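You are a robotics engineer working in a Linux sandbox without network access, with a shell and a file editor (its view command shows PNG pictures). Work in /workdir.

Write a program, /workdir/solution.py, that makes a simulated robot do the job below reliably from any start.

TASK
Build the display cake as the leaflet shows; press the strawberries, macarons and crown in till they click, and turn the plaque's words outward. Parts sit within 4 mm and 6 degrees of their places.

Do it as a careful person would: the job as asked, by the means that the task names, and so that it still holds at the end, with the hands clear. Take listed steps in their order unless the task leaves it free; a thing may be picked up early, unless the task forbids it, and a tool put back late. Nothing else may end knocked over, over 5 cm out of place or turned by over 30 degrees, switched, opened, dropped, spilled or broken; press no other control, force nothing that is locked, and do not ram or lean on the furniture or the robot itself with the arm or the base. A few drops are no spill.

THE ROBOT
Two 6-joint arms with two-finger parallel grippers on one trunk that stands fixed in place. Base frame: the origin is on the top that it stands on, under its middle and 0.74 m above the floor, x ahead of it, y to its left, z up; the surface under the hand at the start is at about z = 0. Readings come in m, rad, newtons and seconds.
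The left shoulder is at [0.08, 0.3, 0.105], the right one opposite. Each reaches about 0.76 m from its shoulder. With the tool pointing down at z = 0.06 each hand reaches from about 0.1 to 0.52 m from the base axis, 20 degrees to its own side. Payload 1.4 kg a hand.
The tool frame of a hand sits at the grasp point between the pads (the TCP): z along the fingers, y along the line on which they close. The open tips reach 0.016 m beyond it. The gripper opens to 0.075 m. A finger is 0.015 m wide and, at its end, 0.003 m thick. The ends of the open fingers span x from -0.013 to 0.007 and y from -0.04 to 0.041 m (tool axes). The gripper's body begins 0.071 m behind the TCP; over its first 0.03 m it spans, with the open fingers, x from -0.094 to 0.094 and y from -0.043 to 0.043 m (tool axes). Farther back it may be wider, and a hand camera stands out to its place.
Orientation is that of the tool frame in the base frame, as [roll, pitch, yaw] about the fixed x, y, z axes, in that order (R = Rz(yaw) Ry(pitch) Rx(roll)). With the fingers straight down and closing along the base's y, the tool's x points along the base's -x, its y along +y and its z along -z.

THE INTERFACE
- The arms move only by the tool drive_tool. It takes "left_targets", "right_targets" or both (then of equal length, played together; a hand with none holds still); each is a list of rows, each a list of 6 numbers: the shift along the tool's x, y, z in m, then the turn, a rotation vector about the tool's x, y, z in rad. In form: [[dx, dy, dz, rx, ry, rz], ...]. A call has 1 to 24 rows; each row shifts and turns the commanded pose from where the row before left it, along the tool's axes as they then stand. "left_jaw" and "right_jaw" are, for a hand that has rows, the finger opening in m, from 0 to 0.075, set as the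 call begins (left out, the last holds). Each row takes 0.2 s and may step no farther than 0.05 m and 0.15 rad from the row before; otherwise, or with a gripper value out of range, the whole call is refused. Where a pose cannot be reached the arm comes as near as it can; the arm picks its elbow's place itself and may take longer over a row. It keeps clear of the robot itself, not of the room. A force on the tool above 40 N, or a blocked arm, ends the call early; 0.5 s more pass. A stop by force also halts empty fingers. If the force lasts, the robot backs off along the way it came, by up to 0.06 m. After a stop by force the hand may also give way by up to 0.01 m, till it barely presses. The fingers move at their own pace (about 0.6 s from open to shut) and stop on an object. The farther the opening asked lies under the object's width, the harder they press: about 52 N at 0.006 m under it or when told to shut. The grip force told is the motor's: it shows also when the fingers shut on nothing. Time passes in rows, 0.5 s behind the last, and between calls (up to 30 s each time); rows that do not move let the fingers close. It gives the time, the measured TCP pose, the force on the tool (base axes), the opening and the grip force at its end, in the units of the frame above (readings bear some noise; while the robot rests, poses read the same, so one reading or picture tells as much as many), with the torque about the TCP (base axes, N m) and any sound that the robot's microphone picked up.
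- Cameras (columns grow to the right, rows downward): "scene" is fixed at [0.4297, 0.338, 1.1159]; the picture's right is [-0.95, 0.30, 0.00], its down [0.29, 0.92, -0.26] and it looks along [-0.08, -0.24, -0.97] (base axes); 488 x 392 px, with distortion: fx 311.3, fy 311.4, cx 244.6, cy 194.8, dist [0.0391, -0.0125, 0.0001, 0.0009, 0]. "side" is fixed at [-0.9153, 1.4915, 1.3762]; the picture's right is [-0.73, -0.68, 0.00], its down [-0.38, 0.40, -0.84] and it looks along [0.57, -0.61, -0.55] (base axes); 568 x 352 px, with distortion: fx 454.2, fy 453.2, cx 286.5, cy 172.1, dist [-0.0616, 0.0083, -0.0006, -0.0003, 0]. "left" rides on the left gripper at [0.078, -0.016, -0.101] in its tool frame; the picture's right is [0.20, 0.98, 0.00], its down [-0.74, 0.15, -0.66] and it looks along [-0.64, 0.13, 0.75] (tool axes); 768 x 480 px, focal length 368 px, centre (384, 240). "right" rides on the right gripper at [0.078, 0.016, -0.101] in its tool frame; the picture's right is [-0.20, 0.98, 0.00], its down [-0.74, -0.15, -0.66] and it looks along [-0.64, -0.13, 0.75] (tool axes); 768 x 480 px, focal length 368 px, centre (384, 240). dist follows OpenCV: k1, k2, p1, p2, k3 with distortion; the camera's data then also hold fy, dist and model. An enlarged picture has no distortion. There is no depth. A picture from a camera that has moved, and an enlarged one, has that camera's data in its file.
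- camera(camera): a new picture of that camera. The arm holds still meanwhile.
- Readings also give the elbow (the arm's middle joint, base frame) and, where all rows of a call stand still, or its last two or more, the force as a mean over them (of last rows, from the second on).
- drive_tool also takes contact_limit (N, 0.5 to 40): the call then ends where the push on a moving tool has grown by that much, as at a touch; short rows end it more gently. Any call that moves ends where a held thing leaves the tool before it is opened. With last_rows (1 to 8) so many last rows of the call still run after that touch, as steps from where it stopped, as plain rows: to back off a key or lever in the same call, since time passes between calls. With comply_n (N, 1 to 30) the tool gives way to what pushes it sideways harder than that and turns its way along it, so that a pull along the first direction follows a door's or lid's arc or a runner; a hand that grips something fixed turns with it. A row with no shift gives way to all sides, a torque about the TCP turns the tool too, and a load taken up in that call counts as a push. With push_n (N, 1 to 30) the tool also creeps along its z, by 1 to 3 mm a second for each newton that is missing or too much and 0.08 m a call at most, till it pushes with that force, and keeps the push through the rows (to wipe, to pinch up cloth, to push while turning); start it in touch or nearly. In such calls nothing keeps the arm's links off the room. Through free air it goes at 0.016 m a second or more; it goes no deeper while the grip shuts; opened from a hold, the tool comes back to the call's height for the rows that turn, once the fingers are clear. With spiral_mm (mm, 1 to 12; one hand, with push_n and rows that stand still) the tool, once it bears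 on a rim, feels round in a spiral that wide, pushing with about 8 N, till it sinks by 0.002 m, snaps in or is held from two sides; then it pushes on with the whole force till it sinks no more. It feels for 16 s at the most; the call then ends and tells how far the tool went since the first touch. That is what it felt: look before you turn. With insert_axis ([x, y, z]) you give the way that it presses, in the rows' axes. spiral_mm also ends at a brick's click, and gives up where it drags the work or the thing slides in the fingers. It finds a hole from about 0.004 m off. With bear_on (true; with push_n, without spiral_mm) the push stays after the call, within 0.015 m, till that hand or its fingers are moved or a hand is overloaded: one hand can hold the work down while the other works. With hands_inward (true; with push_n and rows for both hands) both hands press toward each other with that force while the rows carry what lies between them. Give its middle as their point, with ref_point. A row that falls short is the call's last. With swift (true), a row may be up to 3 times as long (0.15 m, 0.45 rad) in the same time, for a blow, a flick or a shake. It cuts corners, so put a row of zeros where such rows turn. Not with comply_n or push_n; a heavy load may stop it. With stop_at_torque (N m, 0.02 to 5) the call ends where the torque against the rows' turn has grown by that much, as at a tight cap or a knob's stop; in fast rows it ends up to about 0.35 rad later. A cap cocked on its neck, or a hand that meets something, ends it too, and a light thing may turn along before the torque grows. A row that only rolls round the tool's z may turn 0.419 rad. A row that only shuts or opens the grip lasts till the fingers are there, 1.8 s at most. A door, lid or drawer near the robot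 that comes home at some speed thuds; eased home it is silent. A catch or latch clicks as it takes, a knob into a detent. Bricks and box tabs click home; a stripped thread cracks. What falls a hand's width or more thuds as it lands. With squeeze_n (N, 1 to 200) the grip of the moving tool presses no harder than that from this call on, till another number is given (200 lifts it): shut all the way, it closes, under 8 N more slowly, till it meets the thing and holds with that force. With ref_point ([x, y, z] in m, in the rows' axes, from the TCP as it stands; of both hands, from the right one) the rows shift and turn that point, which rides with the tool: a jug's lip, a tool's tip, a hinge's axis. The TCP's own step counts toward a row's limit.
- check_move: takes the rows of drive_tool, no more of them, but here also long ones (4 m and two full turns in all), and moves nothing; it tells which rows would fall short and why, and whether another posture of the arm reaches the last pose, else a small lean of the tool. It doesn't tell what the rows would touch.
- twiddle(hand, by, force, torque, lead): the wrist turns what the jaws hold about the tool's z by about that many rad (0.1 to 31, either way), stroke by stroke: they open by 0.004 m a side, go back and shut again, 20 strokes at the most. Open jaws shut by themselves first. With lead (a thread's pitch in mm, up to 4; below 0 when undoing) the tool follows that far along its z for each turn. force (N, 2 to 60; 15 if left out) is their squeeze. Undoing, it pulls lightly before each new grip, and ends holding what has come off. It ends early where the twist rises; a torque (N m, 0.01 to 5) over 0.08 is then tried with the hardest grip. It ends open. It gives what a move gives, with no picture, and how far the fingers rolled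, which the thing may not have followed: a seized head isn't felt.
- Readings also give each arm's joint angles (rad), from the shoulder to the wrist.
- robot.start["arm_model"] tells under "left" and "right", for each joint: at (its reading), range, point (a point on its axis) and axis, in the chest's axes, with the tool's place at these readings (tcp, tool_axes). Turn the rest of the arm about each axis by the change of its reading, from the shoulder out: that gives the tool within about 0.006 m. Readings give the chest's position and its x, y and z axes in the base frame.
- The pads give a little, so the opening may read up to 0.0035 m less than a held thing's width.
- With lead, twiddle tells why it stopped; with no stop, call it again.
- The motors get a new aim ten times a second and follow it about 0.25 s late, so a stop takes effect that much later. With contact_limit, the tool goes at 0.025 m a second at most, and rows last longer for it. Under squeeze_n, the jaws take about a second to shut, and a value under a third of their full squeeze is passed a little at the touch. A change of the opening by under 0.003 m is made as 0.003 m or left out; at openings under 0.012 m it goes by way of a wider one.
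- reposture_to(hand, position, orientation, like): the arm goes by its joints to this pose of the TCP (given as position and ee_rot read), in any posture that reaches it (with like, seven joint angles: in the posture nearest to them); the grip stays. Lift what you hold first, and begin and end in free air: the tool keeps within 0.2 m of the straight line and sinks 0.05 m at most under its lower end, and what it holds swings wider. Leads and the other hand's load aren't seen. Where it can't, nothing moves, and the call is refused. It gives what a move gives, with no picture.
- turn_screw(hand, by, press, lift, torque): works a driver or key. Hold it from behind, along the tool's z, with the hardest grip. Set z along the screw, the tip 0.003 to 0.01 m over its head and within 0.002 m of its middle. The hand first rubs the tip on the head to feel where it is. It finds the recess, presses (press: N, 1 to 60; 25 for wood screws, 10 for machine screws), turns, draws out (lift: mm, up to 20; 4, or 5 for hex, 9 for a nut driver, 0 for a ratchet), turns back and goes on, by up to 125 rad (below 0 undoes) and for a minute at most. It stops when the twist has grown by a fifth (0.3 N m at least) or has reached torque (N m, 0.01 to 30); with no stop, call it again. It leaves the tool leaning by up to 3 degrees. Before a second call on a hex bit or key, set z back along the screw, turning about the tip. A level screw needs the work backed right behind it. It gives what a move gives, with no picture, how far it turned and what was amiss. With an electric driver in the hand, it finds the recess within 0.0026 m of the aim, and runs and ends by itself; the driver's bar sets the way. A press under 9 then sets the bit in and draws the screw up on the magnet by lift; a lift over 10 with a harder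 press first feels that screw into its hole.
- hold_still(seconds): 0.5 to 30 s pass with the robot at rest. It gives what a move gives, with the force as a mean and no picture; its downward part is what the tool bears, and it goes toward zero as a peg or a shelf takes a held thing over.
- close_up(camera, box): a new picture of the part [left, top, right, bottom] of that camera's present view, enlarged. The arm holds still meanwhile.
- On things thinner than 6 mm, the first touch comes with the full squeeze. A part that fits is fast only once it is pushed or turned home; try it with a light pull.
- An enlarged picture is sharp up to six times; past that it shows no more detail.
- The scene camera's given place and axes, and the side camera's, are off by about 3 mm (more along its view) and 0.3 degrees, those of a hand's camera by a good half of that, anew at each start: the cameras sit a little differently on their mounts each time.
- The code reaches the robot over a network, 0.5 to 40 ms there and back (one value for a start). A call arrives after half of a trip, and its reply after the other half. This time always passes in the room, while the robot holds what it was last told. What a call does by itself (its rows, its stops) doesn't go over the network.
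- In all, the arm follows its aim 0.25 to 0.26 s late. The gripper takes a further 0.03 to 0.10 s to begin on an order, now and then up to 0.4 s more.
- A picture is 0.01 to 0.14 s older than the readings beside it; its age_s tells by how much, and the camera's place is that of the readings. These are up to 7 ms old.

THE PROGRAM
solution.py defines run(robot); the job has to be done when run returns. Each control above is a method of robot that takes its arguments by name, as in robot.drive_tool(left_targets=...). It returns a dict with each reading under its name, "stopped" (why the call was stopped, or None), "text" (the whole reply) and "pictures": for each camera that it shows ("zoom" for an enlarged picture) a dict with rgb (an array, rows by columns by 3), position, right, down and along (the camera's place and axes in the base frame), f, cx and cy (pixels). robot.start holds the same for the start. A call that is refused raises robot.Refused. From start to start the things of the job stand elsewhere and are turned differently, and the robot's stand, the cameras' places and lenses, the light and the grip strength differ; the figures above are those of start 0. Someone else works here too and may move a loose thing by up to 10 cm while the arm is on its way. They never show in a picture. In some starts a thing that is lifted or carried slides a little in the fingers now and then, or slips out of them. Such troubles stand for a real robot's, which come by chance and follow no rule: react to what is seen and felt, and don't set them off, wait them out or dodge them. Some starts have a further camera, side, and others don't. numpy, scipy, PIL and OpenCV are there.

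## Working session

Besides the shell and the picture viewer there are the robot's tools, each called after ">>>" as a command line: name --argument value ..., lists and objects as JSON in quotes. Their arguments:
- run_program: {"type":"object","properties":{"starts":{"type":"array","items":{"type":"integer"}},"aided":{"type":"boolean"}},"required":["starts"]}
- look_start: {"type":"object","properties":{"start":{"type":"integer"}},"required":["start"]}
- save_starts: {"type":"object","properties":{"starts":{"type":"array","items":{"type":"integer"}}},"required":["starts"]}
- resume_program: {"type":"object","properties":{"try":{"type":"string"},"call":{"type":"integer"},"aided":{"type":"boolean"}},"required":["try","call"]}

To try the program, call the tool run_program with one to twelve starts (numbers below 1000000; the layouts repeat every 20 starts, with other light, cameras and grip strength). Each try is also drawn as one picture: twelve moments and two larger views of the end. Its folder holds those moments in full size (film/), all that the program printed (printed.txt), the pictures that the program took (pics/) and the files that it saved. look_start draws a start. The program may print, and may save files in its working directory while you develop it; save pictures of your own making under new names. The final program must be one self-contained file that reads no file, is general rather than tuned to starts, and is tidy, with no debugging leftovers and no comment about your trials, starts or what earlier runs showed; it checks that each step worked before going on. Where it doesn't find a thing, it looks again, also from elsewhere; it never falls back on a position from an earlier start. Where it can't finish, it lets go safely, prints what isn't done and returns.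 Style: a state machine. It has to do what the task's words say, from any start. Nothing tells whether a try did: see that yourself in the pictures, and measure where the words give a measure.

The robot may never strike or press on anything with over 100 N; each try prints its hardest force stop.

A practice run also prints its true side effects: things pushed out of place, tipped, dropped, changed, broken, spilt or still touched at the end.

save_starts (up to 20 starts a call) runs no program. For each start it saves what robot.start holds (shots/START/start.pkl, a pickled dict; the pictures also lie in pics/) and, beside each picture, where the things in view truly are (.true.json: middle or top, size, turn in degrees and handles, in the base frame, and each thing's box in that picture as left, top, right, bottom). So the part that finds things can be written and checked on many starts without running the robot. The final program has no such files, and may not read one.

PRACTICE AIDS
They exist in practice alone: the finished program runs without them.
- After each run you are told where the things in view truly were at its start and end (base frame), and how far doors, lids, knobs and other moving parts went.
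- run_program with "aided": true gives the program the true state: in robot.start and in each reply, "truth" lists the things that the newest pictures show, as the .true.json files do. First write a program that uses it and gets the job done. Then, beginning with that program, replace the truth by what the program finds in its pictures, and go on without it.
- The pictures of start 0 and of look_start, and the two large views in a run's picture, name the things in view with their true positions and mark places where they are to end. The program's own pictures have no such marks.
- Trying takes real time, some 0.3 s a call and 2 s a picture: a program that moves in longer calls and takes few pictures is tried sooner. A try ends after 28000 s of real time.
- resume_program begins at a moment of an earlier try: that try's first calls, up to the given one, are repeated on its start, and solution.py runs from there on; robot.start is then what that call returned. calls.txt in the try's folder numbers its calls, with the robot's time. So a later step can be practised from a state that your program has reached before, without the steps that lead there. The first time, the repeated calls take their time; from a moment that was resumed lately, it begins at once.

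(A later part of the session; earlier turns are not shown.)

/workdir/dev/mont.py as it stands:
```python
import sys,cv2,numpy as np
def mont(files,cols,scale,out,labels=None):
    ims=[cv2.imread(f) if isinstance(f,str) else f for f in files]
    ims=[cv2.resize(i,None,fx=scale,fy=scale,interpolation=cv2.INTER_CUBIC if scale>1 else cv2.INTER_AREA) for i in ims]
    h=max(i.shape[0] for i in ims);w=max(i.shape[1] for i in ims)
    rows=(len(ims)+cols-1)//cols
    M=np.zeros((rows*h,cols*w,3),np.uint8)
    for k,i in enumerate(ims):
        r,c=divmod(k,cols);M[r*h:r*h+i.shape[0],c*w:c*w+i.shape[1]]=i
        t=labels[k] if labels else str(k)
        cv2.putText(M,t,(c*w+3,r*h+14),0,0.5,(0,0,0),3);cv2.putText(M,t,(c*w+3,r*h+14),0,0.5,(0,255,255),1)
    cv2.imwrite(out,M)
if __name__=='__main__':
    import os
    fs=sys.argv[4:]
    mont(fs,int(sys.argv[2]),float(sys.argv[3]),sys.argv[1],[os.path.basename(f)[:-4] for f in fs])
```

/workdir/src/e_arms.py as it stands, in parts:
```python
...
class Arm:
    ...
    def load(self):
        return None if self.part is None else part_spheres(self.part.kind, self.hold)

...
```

```bash
cd /workdir && cat src/f_planning.py src/g_looking.py
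```

```text
# ---------------------------------------------------------------- planning

JOINT_COST = np.array([0.45, 0.45, 0.4, 0.28, 0.2, 0.14])
LINKS = sum(len(spheres) for spheres in LINK_SPHERES)


def sphere_gaps(centres, radii, other_centres, other_radii):
    """For sets of spheres (..., n, 3): the least gap of each set to one other set."""
    points = centres.reshape(-1, 3)
    r = np.broadcast_to(radii, centres.shape[:-1]).ravel()
    reach = (other_radii.max() + 0.04 + r)[:, None]
    near = np.nonzero(np.all((points > other_centres.min(0) - reach) & (points < other_centres.max(0) + reach), 1))[0]
    gaps = np.full(len(points), 0.04)
    for batch in np.array_split(near, len(near) // 20000 + 1):
        if len(batch):
            gaps[batch] = (cdist(points[batch], other_centres) - other_radii).min(1) - r[batch]
    return gaps.reshape(centres.shape[:-1]).min(-1)


class Space:
    """The free space of one arm, with a given opening and load, among solids and beside the other arm."""

    def __init__(self, arm, solids, opening, load=None, other=None):
        self.arm, self.solids, self.opening, self.load = arm, solids, opening, load
        self.other = other and other.spheres(other.q, other.width, other.load())

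    def gaps(self, q, enough=0.03):
        """The clearance at joint vectors; negative too where they are out of reach. The links keep 1 cm more."""
        q = np.asarray(q)
        gaps, valid = np.full(q.shape[:-1], -1.0), self.arm.room(q) > 0
        if valid.any():
            centres, radii = self.arm.spheres(q[valid], self.opening, self.load)
            padded = radii + 0.01 * (np.arange(len(radii)) >= len(radii) - LINKS)
            gap = clearance(centres, padded, self.solids, enough)
            shoulder = np.broadcast_to(arm_base(self.arm.hand), (len(centres), 1, 3))
            trunk = np.concatenate([centres[:, -LINKS:3 - LINKS], shoulder], 1)
            own = np.linalg.norm(centres[:, :-LINKS, None] - trunk[:, None], axis=-1) - radii[:-LINKS, None] - 0.052
            gap = np.minimum(gap, own.min((1, 2)))
            gaps[valid] = gap if self.other is None else np.minimum(gap, sphere_gaps(centres, padded, *self.other))
        return gaps

    def route(self, start, goal, margin=0.018):
        """Corners of a joint path that keeps a margin, except near ends that don't; None where none is found."""
        ends = np.array([start, goal])
        end_gaps, end_points = np.minimum(self.gaps(ends, margin + 0.01), margin), self.arm.tool_at(ends)[:, :3, 3]
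        end_room = np.minimum(self.arm.room(ends), 0.02)

        def free(q):
            away = np.linalg.norm(self.arm.tool_at(q)[:, None, :3, 3] - end_points, axis=-1)
            needed = np.minimum((end_gaps - 0.002 + 0.2 * away).min(1), margin)
            return (self.gaps(q, margin + 0.01) >= needed) & (self.arm.room(q) >= end_room.min() - 0.005)

        def passable(a, b):
            return free(np.linspace(a, b, int(np.abs((b - a) * JOINT_COST).sum() / 0.018) + 3)[1:-1]).all()

        if passable(start, goal):
            return [goal]
        rng = np.random.default_rng(0)
        raised = np.concatenate([self.arm.joints(shifted(self.arm.tool_at(ends), UP * z)) for z in (0.03, 0.06, 0.1, 0.15)])
        for count in (150, 500):
            along = start + rng.choice([0, 0, 0.3, 0.5, 0.7, 1, 1], (count, 1)) * (goal - start)
            scatter = rng.normal(size=(count, 6)) * rng.uniform(0.02, 0.16, (count, 1)) / JOINT_COST
            nodes = np.vstack([raised[np.isfinite(raised).all(1)], along + scatter - [0, 0.1, 0.1, 0, 0, 0]])
            nodes = np.vstack([ends, nodes[free(nodes)]])
            lengths, checked = cdist(nodes * JOINT_COST, nodes * JOINT_COST) ** 1.15 + 0.05, set()
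            lengths[0, 1] = lengths[1, 0] = 0
            for _ in range(count):
                before = dijkstra(lengths, indices=1, return_predecessors=True)[1]
                if before[0] < 0:
                    break
                chain = [0]
                while chain[-1] != 1:
                    chain.append(before[chain[-1]])
                for i, j in zip(chain, chain[1:]):
                    if (i, j) not in checked and not passable(nodes[i], nodes[j]):
                        lengths[i, j] = lengths[j, i] = 0
                        break
                    checked.add((i, j))
                else:
                    return list(nodes[chain[1:]])
        return None


def viewpoints(arm, point, distances, count=3000):
    """Joint vectors, within reach, from which the hand's camera sees a point just above the fingertips."""
    rng = np.random.default_rng(1)
    R = rot(2, rng.uniform(0, 2 * np.pi, count)) @ rot(1, rng.uniform(2.1, 3.1, count)) @ rot(2, rng.uniform(0, 2 * np.pi, count))
    cameras = frame(R @ rot(0, -0.3), point - R[:, :, 2] * rng.uniform(*distances, (count, 1)))
    q = arm.joints(cameras @ inverse(arm.mount))
    return q[arm.room(q) > 0.15]


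PAD = np.vstack([FINGER_OUTLINE[:, [1, 0]], FINGER_OUTLINE[::-1, [2, 0]]]).astype(np.float32)
FINGERTIP, JAW_SLACK, HOVER = 0.0155, 0.013, 0.045


def hold_angle(hold):
    """The angle from the fingers to a held part's foot; positive where the foot points to the camera's side."""
    return np.arctan2(-hold[..., 0, 2], -hold[..., 2, 2])


class Holds:
    """The ways to hold a part: its poses in the tool's frame, the widths of the grip, and their merit for placing."""

    def __init__(self, kind, poses=None, widths=None):
        self.kind = kind
        if poses is None:
            poses, widths = zip(*self.candidates())
        self.poses, self.widths = np.array(poses), np.array(widths)
        self.angles = hold_angle(self.poses)
        self.depths = FINGERTIP - apply(self.poses, np.array([0, 0, kind.grips[0, 0]]))[:, 2]
        self.merits = -np.interp(np.degrees(self.angles), [-180, -90, -60, -30, 0, 20, 45, 70, 95, 180],
                                 [30, 12, 6, 4, 1.5, 0, 0, 2, 6, 30])

    def candidates(self):
        spins = {TIER: (np.pi / 8, 3 * np.pi / 8), PLAQUE: (0, np.pi)}.get(self.kind, (0,))
        for (z, width), depth, angle, spin in itertools.product(self.kind.grips, (0.0065, 0.011), np.radians(np.arange(-180, 180, 10)), spins):
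            R = rot(1, angle + np.pi) @ rot(2, spin + np.pi / 2)
            yield frame(R, [0.0015 - 0.4 * depth, 0, FINGERTIP - depth] - R[:, 2] * z), width

    def tools(self, pose):
        """Tool poses (hold, variant) for a part at a pose, over the turns that leave the part the same."""
        count = {TIER: 4, PLAQUE: 1}.get(self.kind, 36)
        variants = pose @ frame(rot(2, 2 * np.pi * np.arange(count) / count))
        return variants[None] @ inverse(self.poses)[:, None]


def flipped(kind, pose):
    return pose @ frame(rot(0, np.pi), [0, 0, kind.low + kind.high])


def rate_descents(arm, holds, tools, solids, wanted=None, least=0.0015):
    """The merit of coming straight down to each tool pose with the jaws a little open; -inf where it can't be done."""
    merits = np.full(tools.shape[:2], -np.inf)
    q = arm.joints(np.stack([shifted(tools, UP * z) for z in (0, 0.008, 0.02, HOVER)]))
    room = arm.room(q).min(0)
    for width in np.unique(holds.widths):
        chosen = (room > 0.04) & (holds.widths == width)[:, None] & (True if wanted is None else wanted[:, None])
        space, gaps = Space(arm, solids, width + JAW_SLACK), np.where(chosen, 0.012, -1.0)
        for step, spare in zip(q, (0, 0.0005, 0.001, 0.003)):
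            chosen = gaps > least
            gaps[chosen] = np.minimum(gaps[chosen], space.gaps(step[chosen], 0.015) - spare)
        chosen = gaps > least
        merits[chosen] = (-np.interp(gaps, [0, 0.002, 0.004, 0.007, 0.012], [12, 6, 2.5, 0.8, 0])
                          - np.interp(room, [0, 0.1, 0.3], [4, 1, 0]) - 1.5 * (1 + tools[..., 2, 2]))[chosen]
    return merits


# ---------------------------------------------------------------- looking

AREAS = {"left": ((-250, 140), (110, 530)), "right": ((-200, 290), (-530, -110)), "middle": ((-200, 125), (-150, 150))}
HOME_AREA = {STRAWBERRY: "left", MACARON: "left", CROWN: "left", PLAQUE: "left", PILLAR: "right", TIER: "right", CANDLE: "right"}
FOLDS = [(-0.3, 1.7, 0.9), (-0.9, 1.9, 1.0), (-1.3, 2.2, 1.0), (-0.9, 1.3, 1.2)]


def around(point, radius):
    return point + radius * np.vstack([np.eye(3), -np.eye(3)])


class Eyes:
    """Finds the cake and the parts with the cameras, and keeps the world up to date."""

    def __init__(self, body, world):
        self.body, self.world = body, world
        pictures = body.robot.start["pictures"]
        self.poses = {name: camera_pose(pictures[name]) for name in ("scene", "side") if name in pictures}
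        self.whites = {name: guess_white(pictures[name]["rgb"]) for name in self.poses}

    def fixed_view(self, camera, points=None, picture=None):
        """A view of a fixed camera, with the robot's own parts marked as covered."""
        picture = picture or self.body.picture(camera, self.poses[camera], points)
        given = camera_pose(self.body.robot.start["pictures"][camera])
        view = View(picture, self.poses[camera] @ inverse(given) @ camera_pose(picture), self.whites[camera])
        for arm in self.body.arms.values():
            centres, radii = arm.spheres(arm.q, arm.width, arm.load())
            view.cover(centres, radii + (0.008 if arm.sightings else 0.016))
            view.cover(arm_base(arm.hand) - np.outer([-0.03, 0.02, 0.07], UP), [0.055] * 3)
        view.cover(np.linspace((0, 0, 0.02), (-0.19, 0, 0.6), 15), np.r_[0.06, 0.05, [0.035] * 13])
        return view

    def area_points(self, area):
        return apply(self.world.station, block(*AREAS[area], (0, 60)) / 1000)

    def find_layout(self, view):
        """Find the station and the cake, coarsely, in a whole view."""
        world = self.world
        world.station = search_level(view, STATION, level_poses(np.arange(0.15, 0.52, 0.012), np.arange(-0.24, 0.25, 0.012),
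                                                                np.arange(-0.4, 0.41, 0.04)))
        self.find_cake_coarsely(view)

    def find_cake_coarsely(self, view):
        steps = np.arange(-0.15, 0.151, 0.006)
        self.world.cake = search_level(view, CAKE, self.world.station @ level_poses(steps, steps, np.arange(-0.5, 0.51, 0.05)))

    def park(self, arms, points, solids=None):
        """Move arms to where they hide the fewest of some points from the scene camera."""
        eye = self.poses["scene"][:3, 3]
        rays, solids = unit(points - eye), solids or self.world.solids()
        for arm in arms:
            q = np.array([(yaw * SIDE[arm.hand], *fold, 0, 0) for yaw in (0, 0.6, 1.1, 1.55, 2.0) for fold in FOLDS])
            space = Space(arm, solids, FULL_OPENING, arm.load(), self.body.other(arm))
            q = np.vstack([q[space.gaps(q, 0.06) > 0.035], arm.q])
            centres, radii = arm.spheres(q, arm.width, arm.load())
            along = (centres - eye) @ rays.T
            hidden = np.any(np.sum((centres - eye) ** 2, -1)[..., None] - along ** 2 < (radii[:, None] + 0.015) ** 2, 1)
            for best in np.argsort(hidden.mean(1) + 0.02 * np.linalg.norm((q - arm.q) * JOINT_COST, axis=1))[:4]:
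                route = [] if best == len(q) - 1 else space.route(arm.q, q[best], 0.03)
                if route is not None:
                    if route:
                        self.body.travel({arm: route})
                    break

    def table_points(self, areas=tuple(AREAS)):
        grids = [np.meshgrid(np.linspace(*AREAS[area][0], 9), np.linspace(*AREAS[area][1], 9), 20.0) for area in areas]
        return apply(self.world.station, np.vstack([np.stack(grid, -1).reshape(-1, 3) for grid in grids]) / 1000)

    def fix_cake(self, camera="scene", anchor=False):
        """Fit the cake in an enlarged view. With anchor the camera's height is corrected too. Returns the view."""
        world = self.world
        view = self.fixed_view(camera, apply(world.cake, block((-170, 120), (-130, 130), (0, 80)) / 1000))
        others = [(part.kind.shape, part.pose) for part in world.parts if part.seat is not None]
        start = best_shift(view, CAKE, world.cake, others, 40, np.arange(-0.12, 0.13, 0.04))
        for _ in range(2):
            fit = fit_pose([view], CAKE, start, others, (8, 5, 3, 2.5), world.cake, (0.05, 0.05, 0.01 if anchor else 0.0005, 0.003, 0.003, 0.2))
            white = icing_white(view, fit.pose) if anchor and fit.share > 0.3 else None
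            if white is not None:
                view.white = self.whites[camera] = white
            start = fit.pose
        if fit.share < 0.3 or fit.count < 60:
            raise Trouble("the cake doesn't show")
        world.cake = frame(rot(2, yaw_of(fit.pose)), fit.pose[:3, 3] * [1, 1, 0])
        if anchor:
            correction = world.cake @ inverse(fit.pose)
            self.poses[camera], view.pose = correction @ self.poses[camera], correction @ view.pose
        return view

    def first_survey(self):
        world, arms = self.world, self.body.arms.values()
        self.find_layout(self.fixed_view("scene", picture=self.body.robot.start["pictures"]["scene"]))
        unknown_parts = [slab(world.station, (-260, 300), (-530, 530), (0, 92))]
        self.park(arms, self.table_points(), world.solids() + unknown_parts)
        self.find_layout(self.fixed_view("scene"))
        views = {"middle": self.fix_cake(anchor=True)}
        views.update({area: self.fixed_view("scene", self.area_points(area)) for area in ("left", "right")})
        fit = fit_pose(list(views.values()), STATION, world.station, world.bodies(), (16, 10, 6, 4, 2.5),
                       spread=(0.02, 0.02, 0.0003, 0.001, 0.001, 0.05))
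        world.station = frame(rot(2, yaw_of(fit.pose)), fit.pose[:3, 3] * [1, 1, 0])
        self.search(views)

    def search(self, views):
        for kind in (TIER, STRAWBERRY, MACARON, CANDLE, PLAQUE, CROWN, PILLAR):
            for area in sorted(views, key=lambda name: name != HOME_AREA[kind]):
                self.world.find_parts(views[area], kind)

    def calibrate(self, arm, count=6):
        """Learn an arm's errors by looking at the cake from unlike postures."""
        world = self.world
        q = viewpoints(arm, apply(world.cake, [-0.02, 0, 0.06]), (0.2, 0.33))
        space = Space(arm, world.solids(), FULL_OPENING, None, self.body.other(arm))
        q = q[space.gaps(q, 0.06) > 0.039]
        visited, whites, misses = [arm.q], [], []
        arm.white = guess_white(self.body.robot.start["pictures"][arm.hand]["rgb"])
        for attempt in range(2 * count):
            if len(arm.sightings) >= count and max(misses) < 3:
                return
            goal = q[np.argmax(cdist(q, visited).min(1))]
            visited.append(goal)
            route = space.route(arm.q, goal, 0.03)
            if route is None:
                continue
            self.body.travel({arm: route}, FULL_OPENING)
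            view = self.body.hand_view(arm)
            if not whites:
                view.white = guess_white(view.rgb)
            pose = best_shift(view, CAKE, world.cake, (), 60 if len(arm.sightings) < 3 else 20, np.arange(-0.1, 0.11, 0.05))
            for reaches in ((14, 10, 6, 4), (4, 2.5, 2.5)):
                fit = fit_pose([view], CAKE, pose, (), reaches, spread=(0.05,) * 3 + (0.2,) * 3)
                pose, white = fit.pose, icing_white(view, fit.pose) if fit.share > 0.3 else None
                view.white = view.white if white is None else white
            if fit.share > 0.45 and fit.count > 150:
                whites.append(view.white)
                arm.white = np.median(whites, 0)
                arm.sight(view, fit, world.cake)
                misses = arm.calibrate()
                if len(misses) > 3 and misses.max() > 4:
                    del arm.sightings[misses.argmax()]
                    misses = arm.calibrate()
        if len(arm.sightings) < 4:
            raise Trouble(f"the {arm.hand} camera doesn't find the cake")

    def cake_from_hand(self, arm):
        """The cake's pose as this hand's camera sees it now, or None where it isn't at its known place."""
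        view, world = self.body.hand_view(arm), self.world
        others = world.bodies()[1:] + ([(arm.part.kind.shape, arm.tool @ arm.hold)] if arm.part else [])
        fit = fit_pose([view], CAKE, world.cake, others, (9, 6, 4, 2.5), spread=(0.003,) * 3 + (0.005, 0.005, 0.01))
        return fit.pose if fit.share > 0.35 and fit.count > 40 else None

    def part_from_hand(self, arm, part):
        """Look at a loose part from close by. Returns the sighting, or None where it isn't there."""
        world, kind = self.world, part.kind
        view = self.body.hand_view(arm, around(part.middle, kind.shape.radius + 0.015))
        poses = [part.pose] + world.resting_near(view, kind, view.project(part.middle))
        sighting = recognise(view, kind, poses, world.ground(), world.bodies(part), 0.01, resting(kind))
        return sighting if sighting and sighting.quality > 0.25 else None

    def part_in_hand(self, arm):
        """Look at what a hand holds. Returns the sighting, in the tool's frame, or None where it isn't there."""
        kind, tool = arm.part.kind, arm.tool
        view = self.body.hand_view(arm, around(apply(tool @ arm.hold, kind.shape.centre), kind.shape.radius + 0.008))
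        view.pose = inverse(tool) @ view.pose
        pinch = np.array([-0.002, 0, 0.006])
        poses = [frame(R, pinch - R @ pinch) @ arm.hold for R in rot(1, [0, -0.45, 0.45, -0.9, 0.9])]
        bodies = [(shape, inverse(tool) @ pose) for shape, pose in self.world.bodies()]
        sighting = recognise(view, kind, poses, [], bodies, 0.005, (0.003, 0.0012, 0.003, 0.04, 0.15, 0.04), level=False)
        return sighting if sighting and sighting.quality > 0.2 else None
```

```bash
cd /workdir && cat dev/debug.py dev/exp1.py dev/lib.py dev/mk.sh; cat runs/009_start12/printed.txt | cut -c1-220
```

```text
# ======== DEV ONLY
import pickle,time,traceback
np.set_printoptions(precision=1,suppress=True,linewidth=220)
DBG=dict(n=0,body=None,t0=time.time())
def mm(x): return np.round(np.asarray(x)*1000,1)
def say(*a): print('[%4.0f]'%DBG['body'].reply['t'],*a,flush=True)
def _draw(view,items,others=()):
    im=np.ascontiguousarray(np.clip(view.rgb[...,::-1],0,255)).astype('u1')
    for shape,pose in items:
        pts,n,i,o=outline(view,shape,pose,others,400)
        if not len(pts): continue
        px=view.project(apply(pose,pts));off,st=find_edges(view,px,n,i,o,3)
        for p,of,s in zip(px,off,st):
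            cv2.circle(im,(int(round(p[0])),int(round(p[1]))),1,(255,0,0) if s>0.25 and abs(of)<1.5 else (255,0,255),-1)
    return im
def dump(tag,view,items,extra=None):
    DBG['n']+=1;name='d%03d_%s'%(DBG['n'],tag)
    cv2.imwrite(name+'.jpg',_draw(view,items))
    names={id(k.shape):k.name for k in KINDS};names.update({id(CAKE):'cake',id(STATION):'station',id(FINGER_SHAPES[0]):'f0',id(FINGER_SHAPES[1]):'f1',id(PALM_SHAPE):'palm'})
    pickle.dump(dict(rgb=view.rgb.astype('u1'),f=view.f,centre=view.centre,pose=view.pose,white=view.white,covered=np.packbits(view.covered),screens=[(names.get(id(s)),T) for s,T in view.screens],items=[(names.get(id(s)),T) for s,T in items],extra=extra,truth=DBG['body'].robot.last_truth,
        bodies=[(names.get(id(s)),T) for s,T in DBG['world'].bodies()],station=DBG['world'].station),open(name+'.pkl','wb'))
    return name
class Spy:
    def __init__(s,robot): s._r=robot;s.last_truth=robot.start.get('truth');s.log=open('log.txt','w')
    def __getattr__(s,k):
        f=getattr(s._r,k)
        if not callable(f) or k=='Refused': return f
        def g(**kw):
            r=f(**kw)
            if r.get('truth'): s.last_truth=r['truth']
            if k not in('camera','close_up'):
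                s.log.write('%s %s\n%s\n'%(k,{a:(len(b) if 'targets' in a else b) for a,b in kw.items()},' | '.join(l for l in r['text'].split('\n') if not any(w in l for w in('joint angles','elbow','chest','ee_rot','truth')))));s.log.flush()
            return r
        return g
_B=Body.__init__
def _binit(self,robot): _B(self,Spy(robot));DBG['body']=self
Body.__init__=_binit
_W=World.__init__
def _winit(self): _W(self);DBG['world']=self
World.__init__=_winit
_hv=Body.hand_view
def _hand_view(self,arm,points=None):
    DBG['view']=_hv(self,arm,points);return DBG['view']
Body.hand_view=_hand_view
def tilt(T): return round(float(np.degrees(angle_between(T[:3,2],UP))))
def truth_of(kind,pose):
    L=[t for t in DBG['body'].robot.last_truth or [] if kind.name in t['name']]
    if not L: return ''
    c=apply(pose,kind.shape.centre);t=min(L,key=lambda t:np.linalg.norm(c-t['centre']))
    ck=[k for k in DBG['body'].robot.start['truth'] if 'display' in k['name']][0]
    off=apply(DBG['cake0'],[-0.025,0,0.039])-ck['centre']
    return 'TRUE err %s tilt %d/%d'%(mm(c-off-t['centre']),tilt(pose),t['tilt'])
_fs=Eyes.first_survey
def _first(self):
    _fs(self);DBG['cake0']=self.world.cake
    say('survey',{k.name:self.world.missing(k) for k in KINDS if self.world.missing(k)},'cake',mm(self.world.cake[:2,3]),'tilts',[(p.kind.name[:2],tilt(p.pose)) for p in self.world.parts if p.kind not in(CANDLE,TIER,PLAQUE)])
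Eyes.first_survey=_first
_ca=Eyes.calibrate
def _cal(self,arm,*a):
    _ca(self,arm,*a);say('calib',arm.hand,mm(arm.errors).round(),arm.calibrate(),arm.white)
Eyes.calibrate=_cal
_pf=Eyes.part_from_hand
def _pfh(self,arm,part):
    s=_pf(self,arm,part);n=dump('look_'+part.kind.name,DBG['view'],[(part.kind.shape,s.pose if s else part.pose)],dict(prior=part.pose))
    say(n,'NONE' if s is None else 'q %.2f sh %.2f moved %s turned %.0f %s'%(s.quality,s.fit.share,mm(apply(s.pose,part.kind.shape.centre)-part.middle),np.degrees(angle_between(s.pose[:3,2],part.pose[:3,2])),truth_of(part.kind,s.pose)))
    return s
Eyes.part_from_hand=_pfh
_pi=Eyes.part_in_hand
def _pih(self,arm):
    s=_pi(self,arm);k=arm.part.kind;n=dump('held_'+k.name,DBG['view'],[(k.shape,s.pose if s else arm.hold)],dict(prior=arm.hold,tool=arm.tool,width=arm.width))
    say(n,'NONE' if s is None else 'q %.2f sh %.2f moved %s angle %.0f->%.0f axis %s %s'%(s.quality,s.fit.share,mm(apply(s.pose,k.shape.centre)-apply(arm.hold,k.shape.centre)),np.degrees(hold_angle(arm.hold)),np.degrees(hold_angle(s.pose)),np.degrees(s.pose[1,2]).round(1),truth_of(k,arm.tool@s.pose)))
    return s
Eyes.part_in_hand=_pih
_cf=Eyes.cake_from_hand
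def _cfh(self,arm):
    p=_cf(self,arm);n=dump('cake',DBG['view'],[(CAKE,self.world.cake if p is None else p)])
    say(n,'NONE' if p is None else mm(difference(p,self.world.cake)));return p
Eyes.cake_from_hand=_cfh

def run(robot):
    body=Body(robot);world=World();eyes=Eyes(body,world);robot=body.robot
    eyes.first_survey()
    arm=body.arms['left'];eyes.calibrate(arm)
    def go(goal,load=None,jaw=None):
        r=Space(arm,world.solids(),max(arm.width,jaw or 0),arm.load(),body.other(arm)).route(arm.q,arm.joints(goal))
        if r is None: raise Trouble('no route')
        body.travel({arm:r},jaw)
    def brief(r): return [l for l in r['text'].split('\n') if not any(w in l for w in('joint angles','elbow','chest','ee_rot','truth','right_'))]
    n=0
    for kind,seats in ((STRAWBERRY,CREAM_ROSETTES),(MACARON,CHOCOLATE_ROSETTES)):
        free=[frame(p=(s+[0,0,ROSETTE_TOP])/1000) for s in seats];H=Holds(kind)
        for part in [p for p in world.parts if p.kind is kind]:
          try:
            def plan():
                T=H.tools(part.pose);pm=rate_descents(arm,H,T,world.solids([part]));ok=np.isfinite(pm).any(1)
                pl=np.array([rate_descents(arm,H,H.tools(world.cake@s),world.solids(),ok).max(1) for s in free])
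                tot=pm.max(1)+pl.max(0)+H.merits+(H.depths>0.008)*1.0;i=tot.argmax()
                return tot[i],i,T[i,pm[i].argmax()],pl[:,i].argmax()
            t=time.time();score,i,T,si=plan()
            say('PLAN',kind.name,tilt(part.pose),'score %.1f angle %.0f tool tilt %d'%(score,np.degrees(H.angles[i]),180-tilt(T)),'%.1fs'%(time.time()-t))
            if not np.isfinite(score): continue
            go(shifted(T,UP*HOVER),jaw=H.widths[i]+JAW_SLACK+0.01)
            s=eyes.part_from_hand(arm,part)
            if s is None: continue
            part.pose=s.pose;Ts=H.tools(part.pose)[i];T=Ts[np.argmin([np.linalg.norm(rotvec(x[:3,:3]@T[:3,:3].T)) for x in Ts])]
            body.line(arm,shifted(T,UP*0.035),jaw=H.widths[i]+JAW_SLACK);say('err',mm(difference(arm.tool,shifted(T,UP*0.035))))
            st=body.line(arm,T);say('at grasp',st,mm(difference(arm.tool,T)));body.settle(arm,T,0.001,2);say('settled',mm(difference(arm.tool,T)))
            body.grip(arm,0);say('width',mm(arm.width),body.reply['left_finger_force'],arm.force,mm(difference(arm.tool,T)))
            arm.part,arm.hold,part.holder=part,H.poses[i],arm
            body.line(arm,shifted(T,UP*HOVER));say('lifted',mm(arm.width))
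            s=eyes.part_in_hand(arm)
            if s is None: raise Trouble('lost')
            arm.hold=s.pose;G=Holds(kind,[arm.hold],[arm.width]);seat=free.pop(si)
            Ts=G.tools(world.cake@seat);m=rate_descents(arm,G,Ts,world.solids());T=Ts[0,m[0].argmax()];say('place merit',m.max(),'tool tilt',180-tilt(T))
            go(shifted(T,UP*HOVER));body.line(arm,shifted(T,UP*0.018))
            c=eyes.cake_from_hand(arm);s=eyes.part_in_hand(arm);arm.hold=s.pose
            Ts=c@seat@frame(rot(2,np.arange(0,6.28,0.01)))@inverse(arm.hold);T=Ts[np.argmin(np.linalg.norm(rotvec(Ts[:,:3,:3]@T[:3,:3].T),axis=1))]
            def off(): return mm(apply(inverse(c@seat)@arm.tool@arm.hold,[0,0,kind.low])-[0,0,kind.low])
            say('settle',mm(body.settle(arm,shifted(T,UP*0.012),0.0005)),off(),arm.force)
            for z in (8,5,2,-1,-4,-7,-10,-14):
                arm_before=arm.tool
                if z==8: body.line(arm,shifted(T,UP*0.008))
                else:
                    R=forward('left',arm.command);d=R[:3,:3].T@(-UP*(0.003 if z>-14 else 0.004))
                    body.note(robot.drive_tool(left_targets=[list(d)+[0,0,0]]));arm.command=joints_for('left',R@frame(p=d))
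                say('  z',z,off(),arm.force,body.reply['stopped'],[l for l in brief(body.reply) if not l.startswith(('left_','t:'))])
            body.grip(arm,arm.width+JAW_SLACK);say('opened',off(),arm.force)
            part.pose,part.holder,part.seat,arm.part=world.cake@seat,None,seat,None
            body.line(arm,shifted(T,UP*HOVER));s=eyes.part_from_hand(arm,part)
          except Trouble as e: say('TROUBLE',e);return
    eyes.park([arm],eyes.table_points())
import pickle,sys,glob,time
sys.path.insert(0,'/workdir/dev')
for _f in sorted(glob.glob('/workdir/src/*.py')): exec(compile(open(_f).read(),_f,'exec'))
from mont import mont
np.set_printoptions(precision=4,suppress=True,linewidth=200)
def draw(view,items,others=(),scale=1):
    im=np.ascontiguousarray(view.rgb[...,::-1]).astype('u1')
    if scale!=1: im=cv2.resize(im,None,fx=scale,fy=scale,interpolation=cv2.INTER_CUBIC)
    for shape,pose in items:
        pts,n,i,o=outline(view,shape,pose,others,1500)
        if not len(pts): continue
        px=view.project(apply(pose,pts));off,st=find_edges(view,px,n,i,o,3)
        for p,of,s in zip(px,off,st):
            p=(p+0.5)*scale-0.5
            cv2.circle(im,(int(round(p[0])),int(round(p[1]))),1,(255,0,0) if s>0.25 and abs(of)<1.5 else (255,0,255),-1)
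    return im
def survey(s): return pickle.load(open(f'/workdir/runs/{"005" if s<10 else "006"}_start{s}/survey.pkl','rb'))
def true_cake(tr): return frame(rot(2,np.radians(tr[0]['yaw']+90)),np.r_[tr[0]['centre'][:2],0])@frame(p=[0.025,0,0])
PAL=np.array([(255,255,255),(0,0,255),(0,200,0),(255,80,0),(255,120,255),(20,40,110),(0,190,255),(140,220,230),(150,170,170),(90,110,140),(40,40,40),(255,255,0)],'u1')
def labels(v): return PAL[v.odds.argmax(-1)]
#!/bin/sh
cd /workdir; cat src/*.py dev/debug.py "$@" > solution.py; python3 -m py_compile solution.py
[   8] survey {} cake [410.4 -36.4] tilts [('st', 92), ('st', 106), ('st', 92), ('st', 91), ('ma', 4), ('ma', 5), ('ma', 4), ('ma', 91), ('cr', 1), ('pi', 87), ('pi', 89), ('pi', 2), ('pi', 1)]
[  61] calib left [ -9.  -3.  -1.  -1.  31.  42.   9.   1.  -2.   3. -13.  -1.   2.  -2.  -1.  -2.  -0.] [0.2 0.5 0.5 0.3 0.3 0.4] [249.3 235.3 195.4]
[  61] PLAN strawberry 92 score -18.1 angle -70 tool tilt 22 0.1s
[  64] d001_look_strawberry q 0.44 sh 0.80 moved [-1.4  0.4  1.5] turned 15 TRUE err [-2.4  0.9  2.5] tilt 106/106
[  66] err [-1.  -2.2 -1.1  4.3  6.2 -0.3]
[  67] at grasp None [-0.5  1.1  0.8 -5.5 -0.8  1.4]
[  68] settled [ 0.  -0.4 -0.5  1.   0.3  0.2]
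[  69] width 28.1 51.8 [0.9 0.1 2.3] [ 0.  -0.9 -0.9  2.4 -2.5  0.8]
[  71] lifted 28.1
[  71] d002_held_strawberry q 0.29 sh 0.45 moved [0.9 0.3 0.6] angle -70->-49 axis -0.8 TRUE err [-2.6  0.7 -0.5] tilt 86/106
[  71] place merit -1.374243188886009 tool tilt 49
[  79] d003_cake [ 0.1  0.2 -0.4  0.2  1.3  1.2]
[  79] d004_held_strawberry q 0.39 sh 0.59 moved [-0.7  0.5  2.7] angle -49->-52 axis -1.2 TRUE err [ 3.   0.5 -0.2] tilt 3/21
[  82] settle 2.2 [ 0.7  1.5 10.4] [-0.1  3.9  0. ]
[  83]   z 8 [-0.4 -0.7  9.6] [0.3 3.5 0.5] None ["left joints allow a turn about the tool's z of: [0.349, -3.665]"]
[  84]   z 5 [-0.3 -0.8  9.1] [0.5 0.7 1.6] None ["left joints allow a turn about the tool's z of: [0.349, -3.665]"]
[  84]   z 2 [-0.3 -0.9  9. ] [ 0.8 -1.6  3.1] None ["left joints allow a turn about the tool's z of: [0.349, -3.665]"]
[  85]   z -1 [-0.2 -0.8  8.8] [ 1.  -2.   4.3] None ["left joints allow a turn about the tool's z of: [0.349, -3.665]"]
[  86]   z -4 [ 0.1 -0.8  8.4] [-0.7 -1.1  4.2] None ["left joints allow a turn about the tool's z of: [0.349, -3.665]"]
[  87]   z -7 [ 0.5 -0.4  8.4] [-0.4 -0.5  4.7] None ["left joints allow a turn about the tool's z of: [0.349, -3.665]"]
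[  87]   z -10 [ 0.8 -0.2  8.2] [-1.4 -1.6  5.2] None ["left joints allow a turn about the tool's z of: [0.349, -3.665]"]
[  88]   z -14 [ 0.7 -0.   8.2] [-0.4  0.3  5.8] None ["left joints allow a turn about the tool's z of: [0.349, -3.665]"]
[  89] opened [-2.1 -2.3 -6.3] [0.1 0.6 1.6]
[  91] d005_look_strawberry NONE
[  91] PLAN strawberry 106 score -5.5 angle 70 tool tilt 36 0.1s
[ 103] d006_look_strawberry q 0.65 sh 0.90 moved [-1.1 -0.4  3.6] turned 6 TRUE err [-1.4  0.4  4.5] tilt 100/106
[ 104] err [ 0.5  0.4 -3.1 -6.8  7.2  0.5]
[ 106] at grasp None [ 0.3  0.1  3.7  6.8 -8.5  1.8]
[ 106] settled [-0.6 -0.2 -0.1  1.9 -2.3 -4.6]
[ 107] width 28.1 51.8 [-1.6 -1.5  0.9] [-0.6 -0.1  0.   2.3 -3.8 -7.6]
[ 109] lifted 28.1
[ 109] d007_held_strawberry NONE
[ 109] TROUBLE lost
```

```bash
cd /workdir && cat runs/009_start18/printed.txt | cut -c1-200 | sed 's/\["left joints.*//' ; python3 dev/mont.py view/a.png 3 0.66 runs/009_start12/d00[1-7]*.jpg runs/009_start18/d00[12]*.jpg; cat dev/mont.py
```

```text
[   8] survey {'candle': 4} cake [390.4 -15.5] tilts [('st', 91), ('st', 3), ('st', 108), ('st', 91), ('ma', 35), ('ma', 34), ('ma', 40), ('ma', 39), ('cr', 6), ('pi', 88), ('pi', 88), ('pi', 2), ('pi
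[  50] calib left [-21.  -2.  -3.   0.  40. -29.   4.  -5.  -1.   0.  -9.  -2.   1.   2.   0.  -1.  -0.] [0.3 0.3 0.5 0.8 0.4 0.5] [231.4 223.3 194.6]
[  50] PLAN strawberry 91 score -8.9 angle 80 tool tilt 11 0.2s
[  55] d001_look_strawberry q 0.73 sh 0.80 moved [-1.7  0.2  3.6] turned 18 TRUE err [-1.2  1.   4.8] tilt 105/106
[  57] err [ 1.1  1.1 -0.  -0.4  0.1 -3. ]
[  59] at grasp None [-1.7 -0.5 -0.1  2.1  1.3  1. ]
[  59] settled [ 0.5 -0.1 -0.4 -3.1 -0.2 -3.6]
[  61] width 27.6 51.9 [-2.7 -0.8  1.4] [ 2.   0.1 -0.1 -4.7 -2.4 -3.3]
[  62] lifted 27.6
[  62] d002_held_strawberry NONE
[  62] TROUBLE lost
import sys,cv2,numpy as np
def mont(files,cols,scale,out,labels=None):
    ims=[cv2.imread(f) if isinstance(f,str) else f for f in files]
    ims=[cv2.resize(i,None,fx=scale,fy=scale,interpolation=cv2.INTER_CUBIC if scale>1 else cv2.INTER_AREA) for i in ims]
    h=max(i.shape[0] for i in ims);w=max(i.shape[1] for i in ims)
    rows=(len(ims)+cols-1)//cols
    M=np.zeros((rows*h,cols*w,3),np.uint8)
    for k,i in enumerate(ims):
        r,c=divmod(k,cols);M[r*h:r*h+i.shape[0],c*w:c*w+i.shape[1]]=i
        t=labels[k] if labels else str(k)
        cv2.putText(M,t,(c*w+3,r*h+14),0,0.5,(0,0,0),3);cv2.putText(M,t,(c*w+3,r*h+14),0,0.5,(0,255,255),1)
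    cv2.imwrite(out,M)
if __name__=='__main__':
    import os
    fs=sys.argv[4:]
    mont(fs,int(sys.argv[2]),float(sys.argv[3]),sys.argv[1],[os.path.basename(f)[:-4] for f in fs])
```

View /workdir/view/a.png

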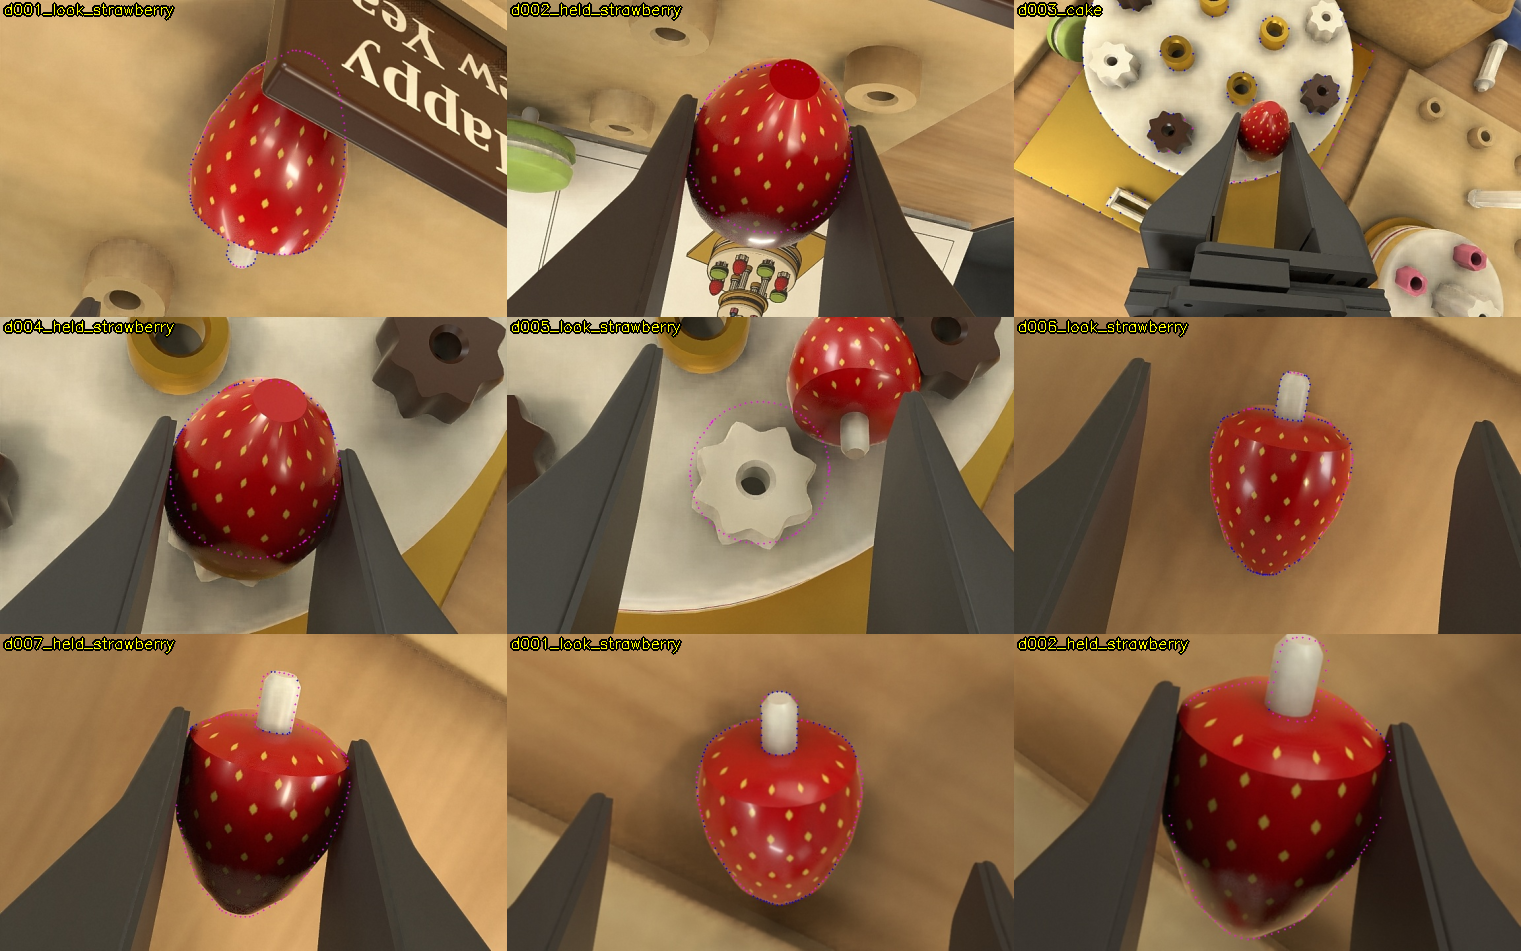

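```bash
cd /workdir && cat dev/t25.py | head -40; cat dev/t24.py; python3 - <<'E'
import json,glob,collections
S=collections.defaultdict(list)
for f in sorted(glob.glob('shots/*/pics/*.true.json')):
    d=json.load(open(f))
    L=d if isinstance(d,list) else d.get('things',d)
    for t in L:
        S[t['name'].rstrip('0123456789_ ')].append((t.get('tilt'),tuple(t['size']),t['centre'][2]))
for k,v in S.items():
    print(k,len(v),sorted(set(v),key=lambda a:a[0] or 0)[:2],sorted(set(v),key=lambda a:a[0] or 0)[-1:])
E
```

```text
exec(open('dev/lib.py').read())
data,tr,m=pickle.load(open('runs/008_start8/geo.pkl','rb'))
K=dict(straw=STRAWBERRY,macedge=MACARON,mac=MACARON,crown=CROWN,pillar=PILLAR,pillarl=PILLAR,tier=TIER,candle=CANDLE)
ims=[];obs=[]
for d in data:
    if d['name'] not in K: continue
    kind=K[d['name']];h=d['hand'];white=np.array([250,225,180.]) if h=='left' else np.array([250,243,203.])
    v=View(d['zoom'],camera_pose(d['zoom']),white,hand_bodies(read_tool(d['reply'],h),0.075))
    t=time.time()
    lv=0.01 if d['name'] not in('macedge','pillarl','mac') else 0
    s=recognise(v,kind,resting_poses(kind,d['X'],lv),[],[],0.03,(0.02,)*3+(0.3,)*3)
    if s is None: continue
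    f=fit_pose([v],kind.shape,s.pose,reaches=(10,6,4,3),spread=(0.02,)*3+(0.3,)*3)
    print(d['name'],round(s.quality,2),round(f.share,2),np.degrees(angle_between(f.pose[:3,2],UP)).round(),round(time.time()-t,2))
    w=v.window(apply(f.pose,kind.shape.centre),kind.shape.radius*1.2,380)
    ims.append(draw(w,[(kind.shape,f.pose)]));obs.append((d['name'],v,f.pose))
mont(ims,5,1,'view/a.png')
import sys;a=sys.argv[1:];sys.argv.append('x')
exec(open('dev/t14.py').read())
ims=[];W={}
for s in (map(int,a) if a else ST):
    pics,tr=survey(s);w=World();w.station=ST[s];w.cake=SV[s][2];t=time.time()
    park=[arm_spheres(h,np.array([1.9*SIDE[h],-0.3,1.7,0.9,0,0]),0.075) for h in HANDS]
    for k in 'LRC':
        v=views[s][k];v.white=v.white*0.95
        for c,r in park: v.cover(c,r+0.008)
        for h in HANDS: v.cover(arm_base(h)+np.array([[0,0,0],[0,0,-0.06]]),[0.055]*2)
    for kind in (TIER,STRAWBERRY,MACARON,CANDLE,PLAQUE,CROWN,PILLAR):
        for k in ('RCL' if kind in(TIER,CANDLE,PILLAR) else 'LCR'): w.find_parts(views[s][k],kind)
    msg=[];E=[]
    for T in tr[1:]:
        P=[p for p in w.parts if p.kind.name in T['name']]
        if not P: msg.append('NONE '+T['name']);continue
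        p=min(P,key=lambda p:np.linalg.norm(p.middle-T['centre']));e=(p.middle-T['centre'])*1000;tilt=np.degrees(angle_between(p.pose[:3,2],UP))
        dt=min(abs(tilt-T['tilt']),abs(180-tilt-T['tilt']) if p.kind.reversible else 999);E.append(np.abs(np.r_[e,dt]))
        if np.linalg.norm(e)>6 or dt>15: msg.append(f"{p.kind.name} {e.round()} tilt {tilt:.0f}/{T['tilt']}")
    print(s,'%.1fs'%(time.time()-t),len(w.parts),np.median(E,0).round(1),'; '.join(msg))
    W[s]=(w.station,w.cake,[(p.kind.name,p.pose) for p in w.parts])
    if a:
        for k in 'LR': ims.append(draw(views[s][k],[(p.kind.shape,p.pose) for p in w.parts],scale=1.3))
if a: mont(ims,3,1,'view/a.png')
else: pickle.dump(W,open('dev/worlds.pkl','wb'))
display cake 80 [(0, (0.24, 0.27, 0.078), 0.039)] [(0, (0.24, 0.27, 0.078), 0.039)]
cake pillar 320 [(0, (0.018, 0.018, 0.071), 0.036), (0, (0.018, 0.018, 0.071), 0.046)] [(90, (0.018, 0.018, 0.071), 0.019)]
upper tier 80 [(0, (0.112, 0.112, 0.081), 0.051)] [(0, (0.112, 0.112, 0.081), 0.051)]
model candle 296 [(0, (0.008, 0.008, 0.057), 0.039)] [(0, (0.008, 0.008, 0.057), 0.039)]
greeting plaque 80 [(0, (0.056, 0.006, 0.04), 0.03)] [(0, (0.056, 0.006, 0.04), 0.03)]
model strawberry 248 [(0, (0.03, 0.03, 0.043), 0.034), (89, (0.03, 0.03, 0.043), 0.014)] [(119, (0.03, 0.03, 0.043), 0.015)]
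model macaron 176 [(0, (0.038, 0.038, 0.03), 0.027), (0, (0.038, 0.038, 0.03), 0.025)] [(160, (0.038, 0.038, 0.03), 0.018)]
```

```bash
cd /workdir && python3 - <<'E'
import json,glob,collections
S=collections.defaultdict(set)
for f in sorted(glob.glob('shots/*/pics/*scene.true.json')):
    d=json.load(open(f))
    L=d if isinstance(d,list) else d.get('things',d)
    for t in L:
        if 'straw' in t['name'] or 'maca' in t['name'] or 'crown' in t['name'] or 'pillar' in t['name']:
            S[t['name'].rstrip('0123456789_ ')].add((t.get('tilt'),round(t['centre'][2]*1000)))
for k,v in S.items(): print(k,sorted(v))
E
python3 - <<'E'
exec(open('/workdir/dev/lib.py').read())
data,tr,m=pickle.load(open('/workdir/runs/008_start8/geo.pkl','rb'))
ims=[];lab=[]
for i,d in enumerate(data):
    if d['name'] in ('macedge','mac','crown','pillar','pillarl','tier','candle','straw'):
        ims.append(np.ascontiguousarray(d['zoom']['rgb'][...,::-1]));lab.append('%d %s'%(i,d['name']))
mont(ims,4,0.5,'/workdir/view/a.png',lab);print(lab)
E
```

```text
cake pillar [(0, 36), (0, 46), (80, 14), (81, 13), (83, 12), (84, 12), (87, 16), (87, 18), (88, 10), (90, 9), (90, 19)]
model strawberry [(0, 34), (89, 14), (98, 14), (99, 24), (106, 13), (106, 23), (107, 14), (107, 24), (119, 15)]
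model macaron [(0, 15), (0, 25), (0, 27), (38, 13), (38, 23), (41, 23), (90, 18), (156, 18), (160, 18)]
['0 straw', '1 straw', '2 macedge', '3 macedge', '4 mac', '5 mac', '6 crown', '7 crown', '12 pillar', '13 pillar', '14 pillarl', '15 pillarl', '16 tier', '17 tier', '18 candle', '19 candle']
```

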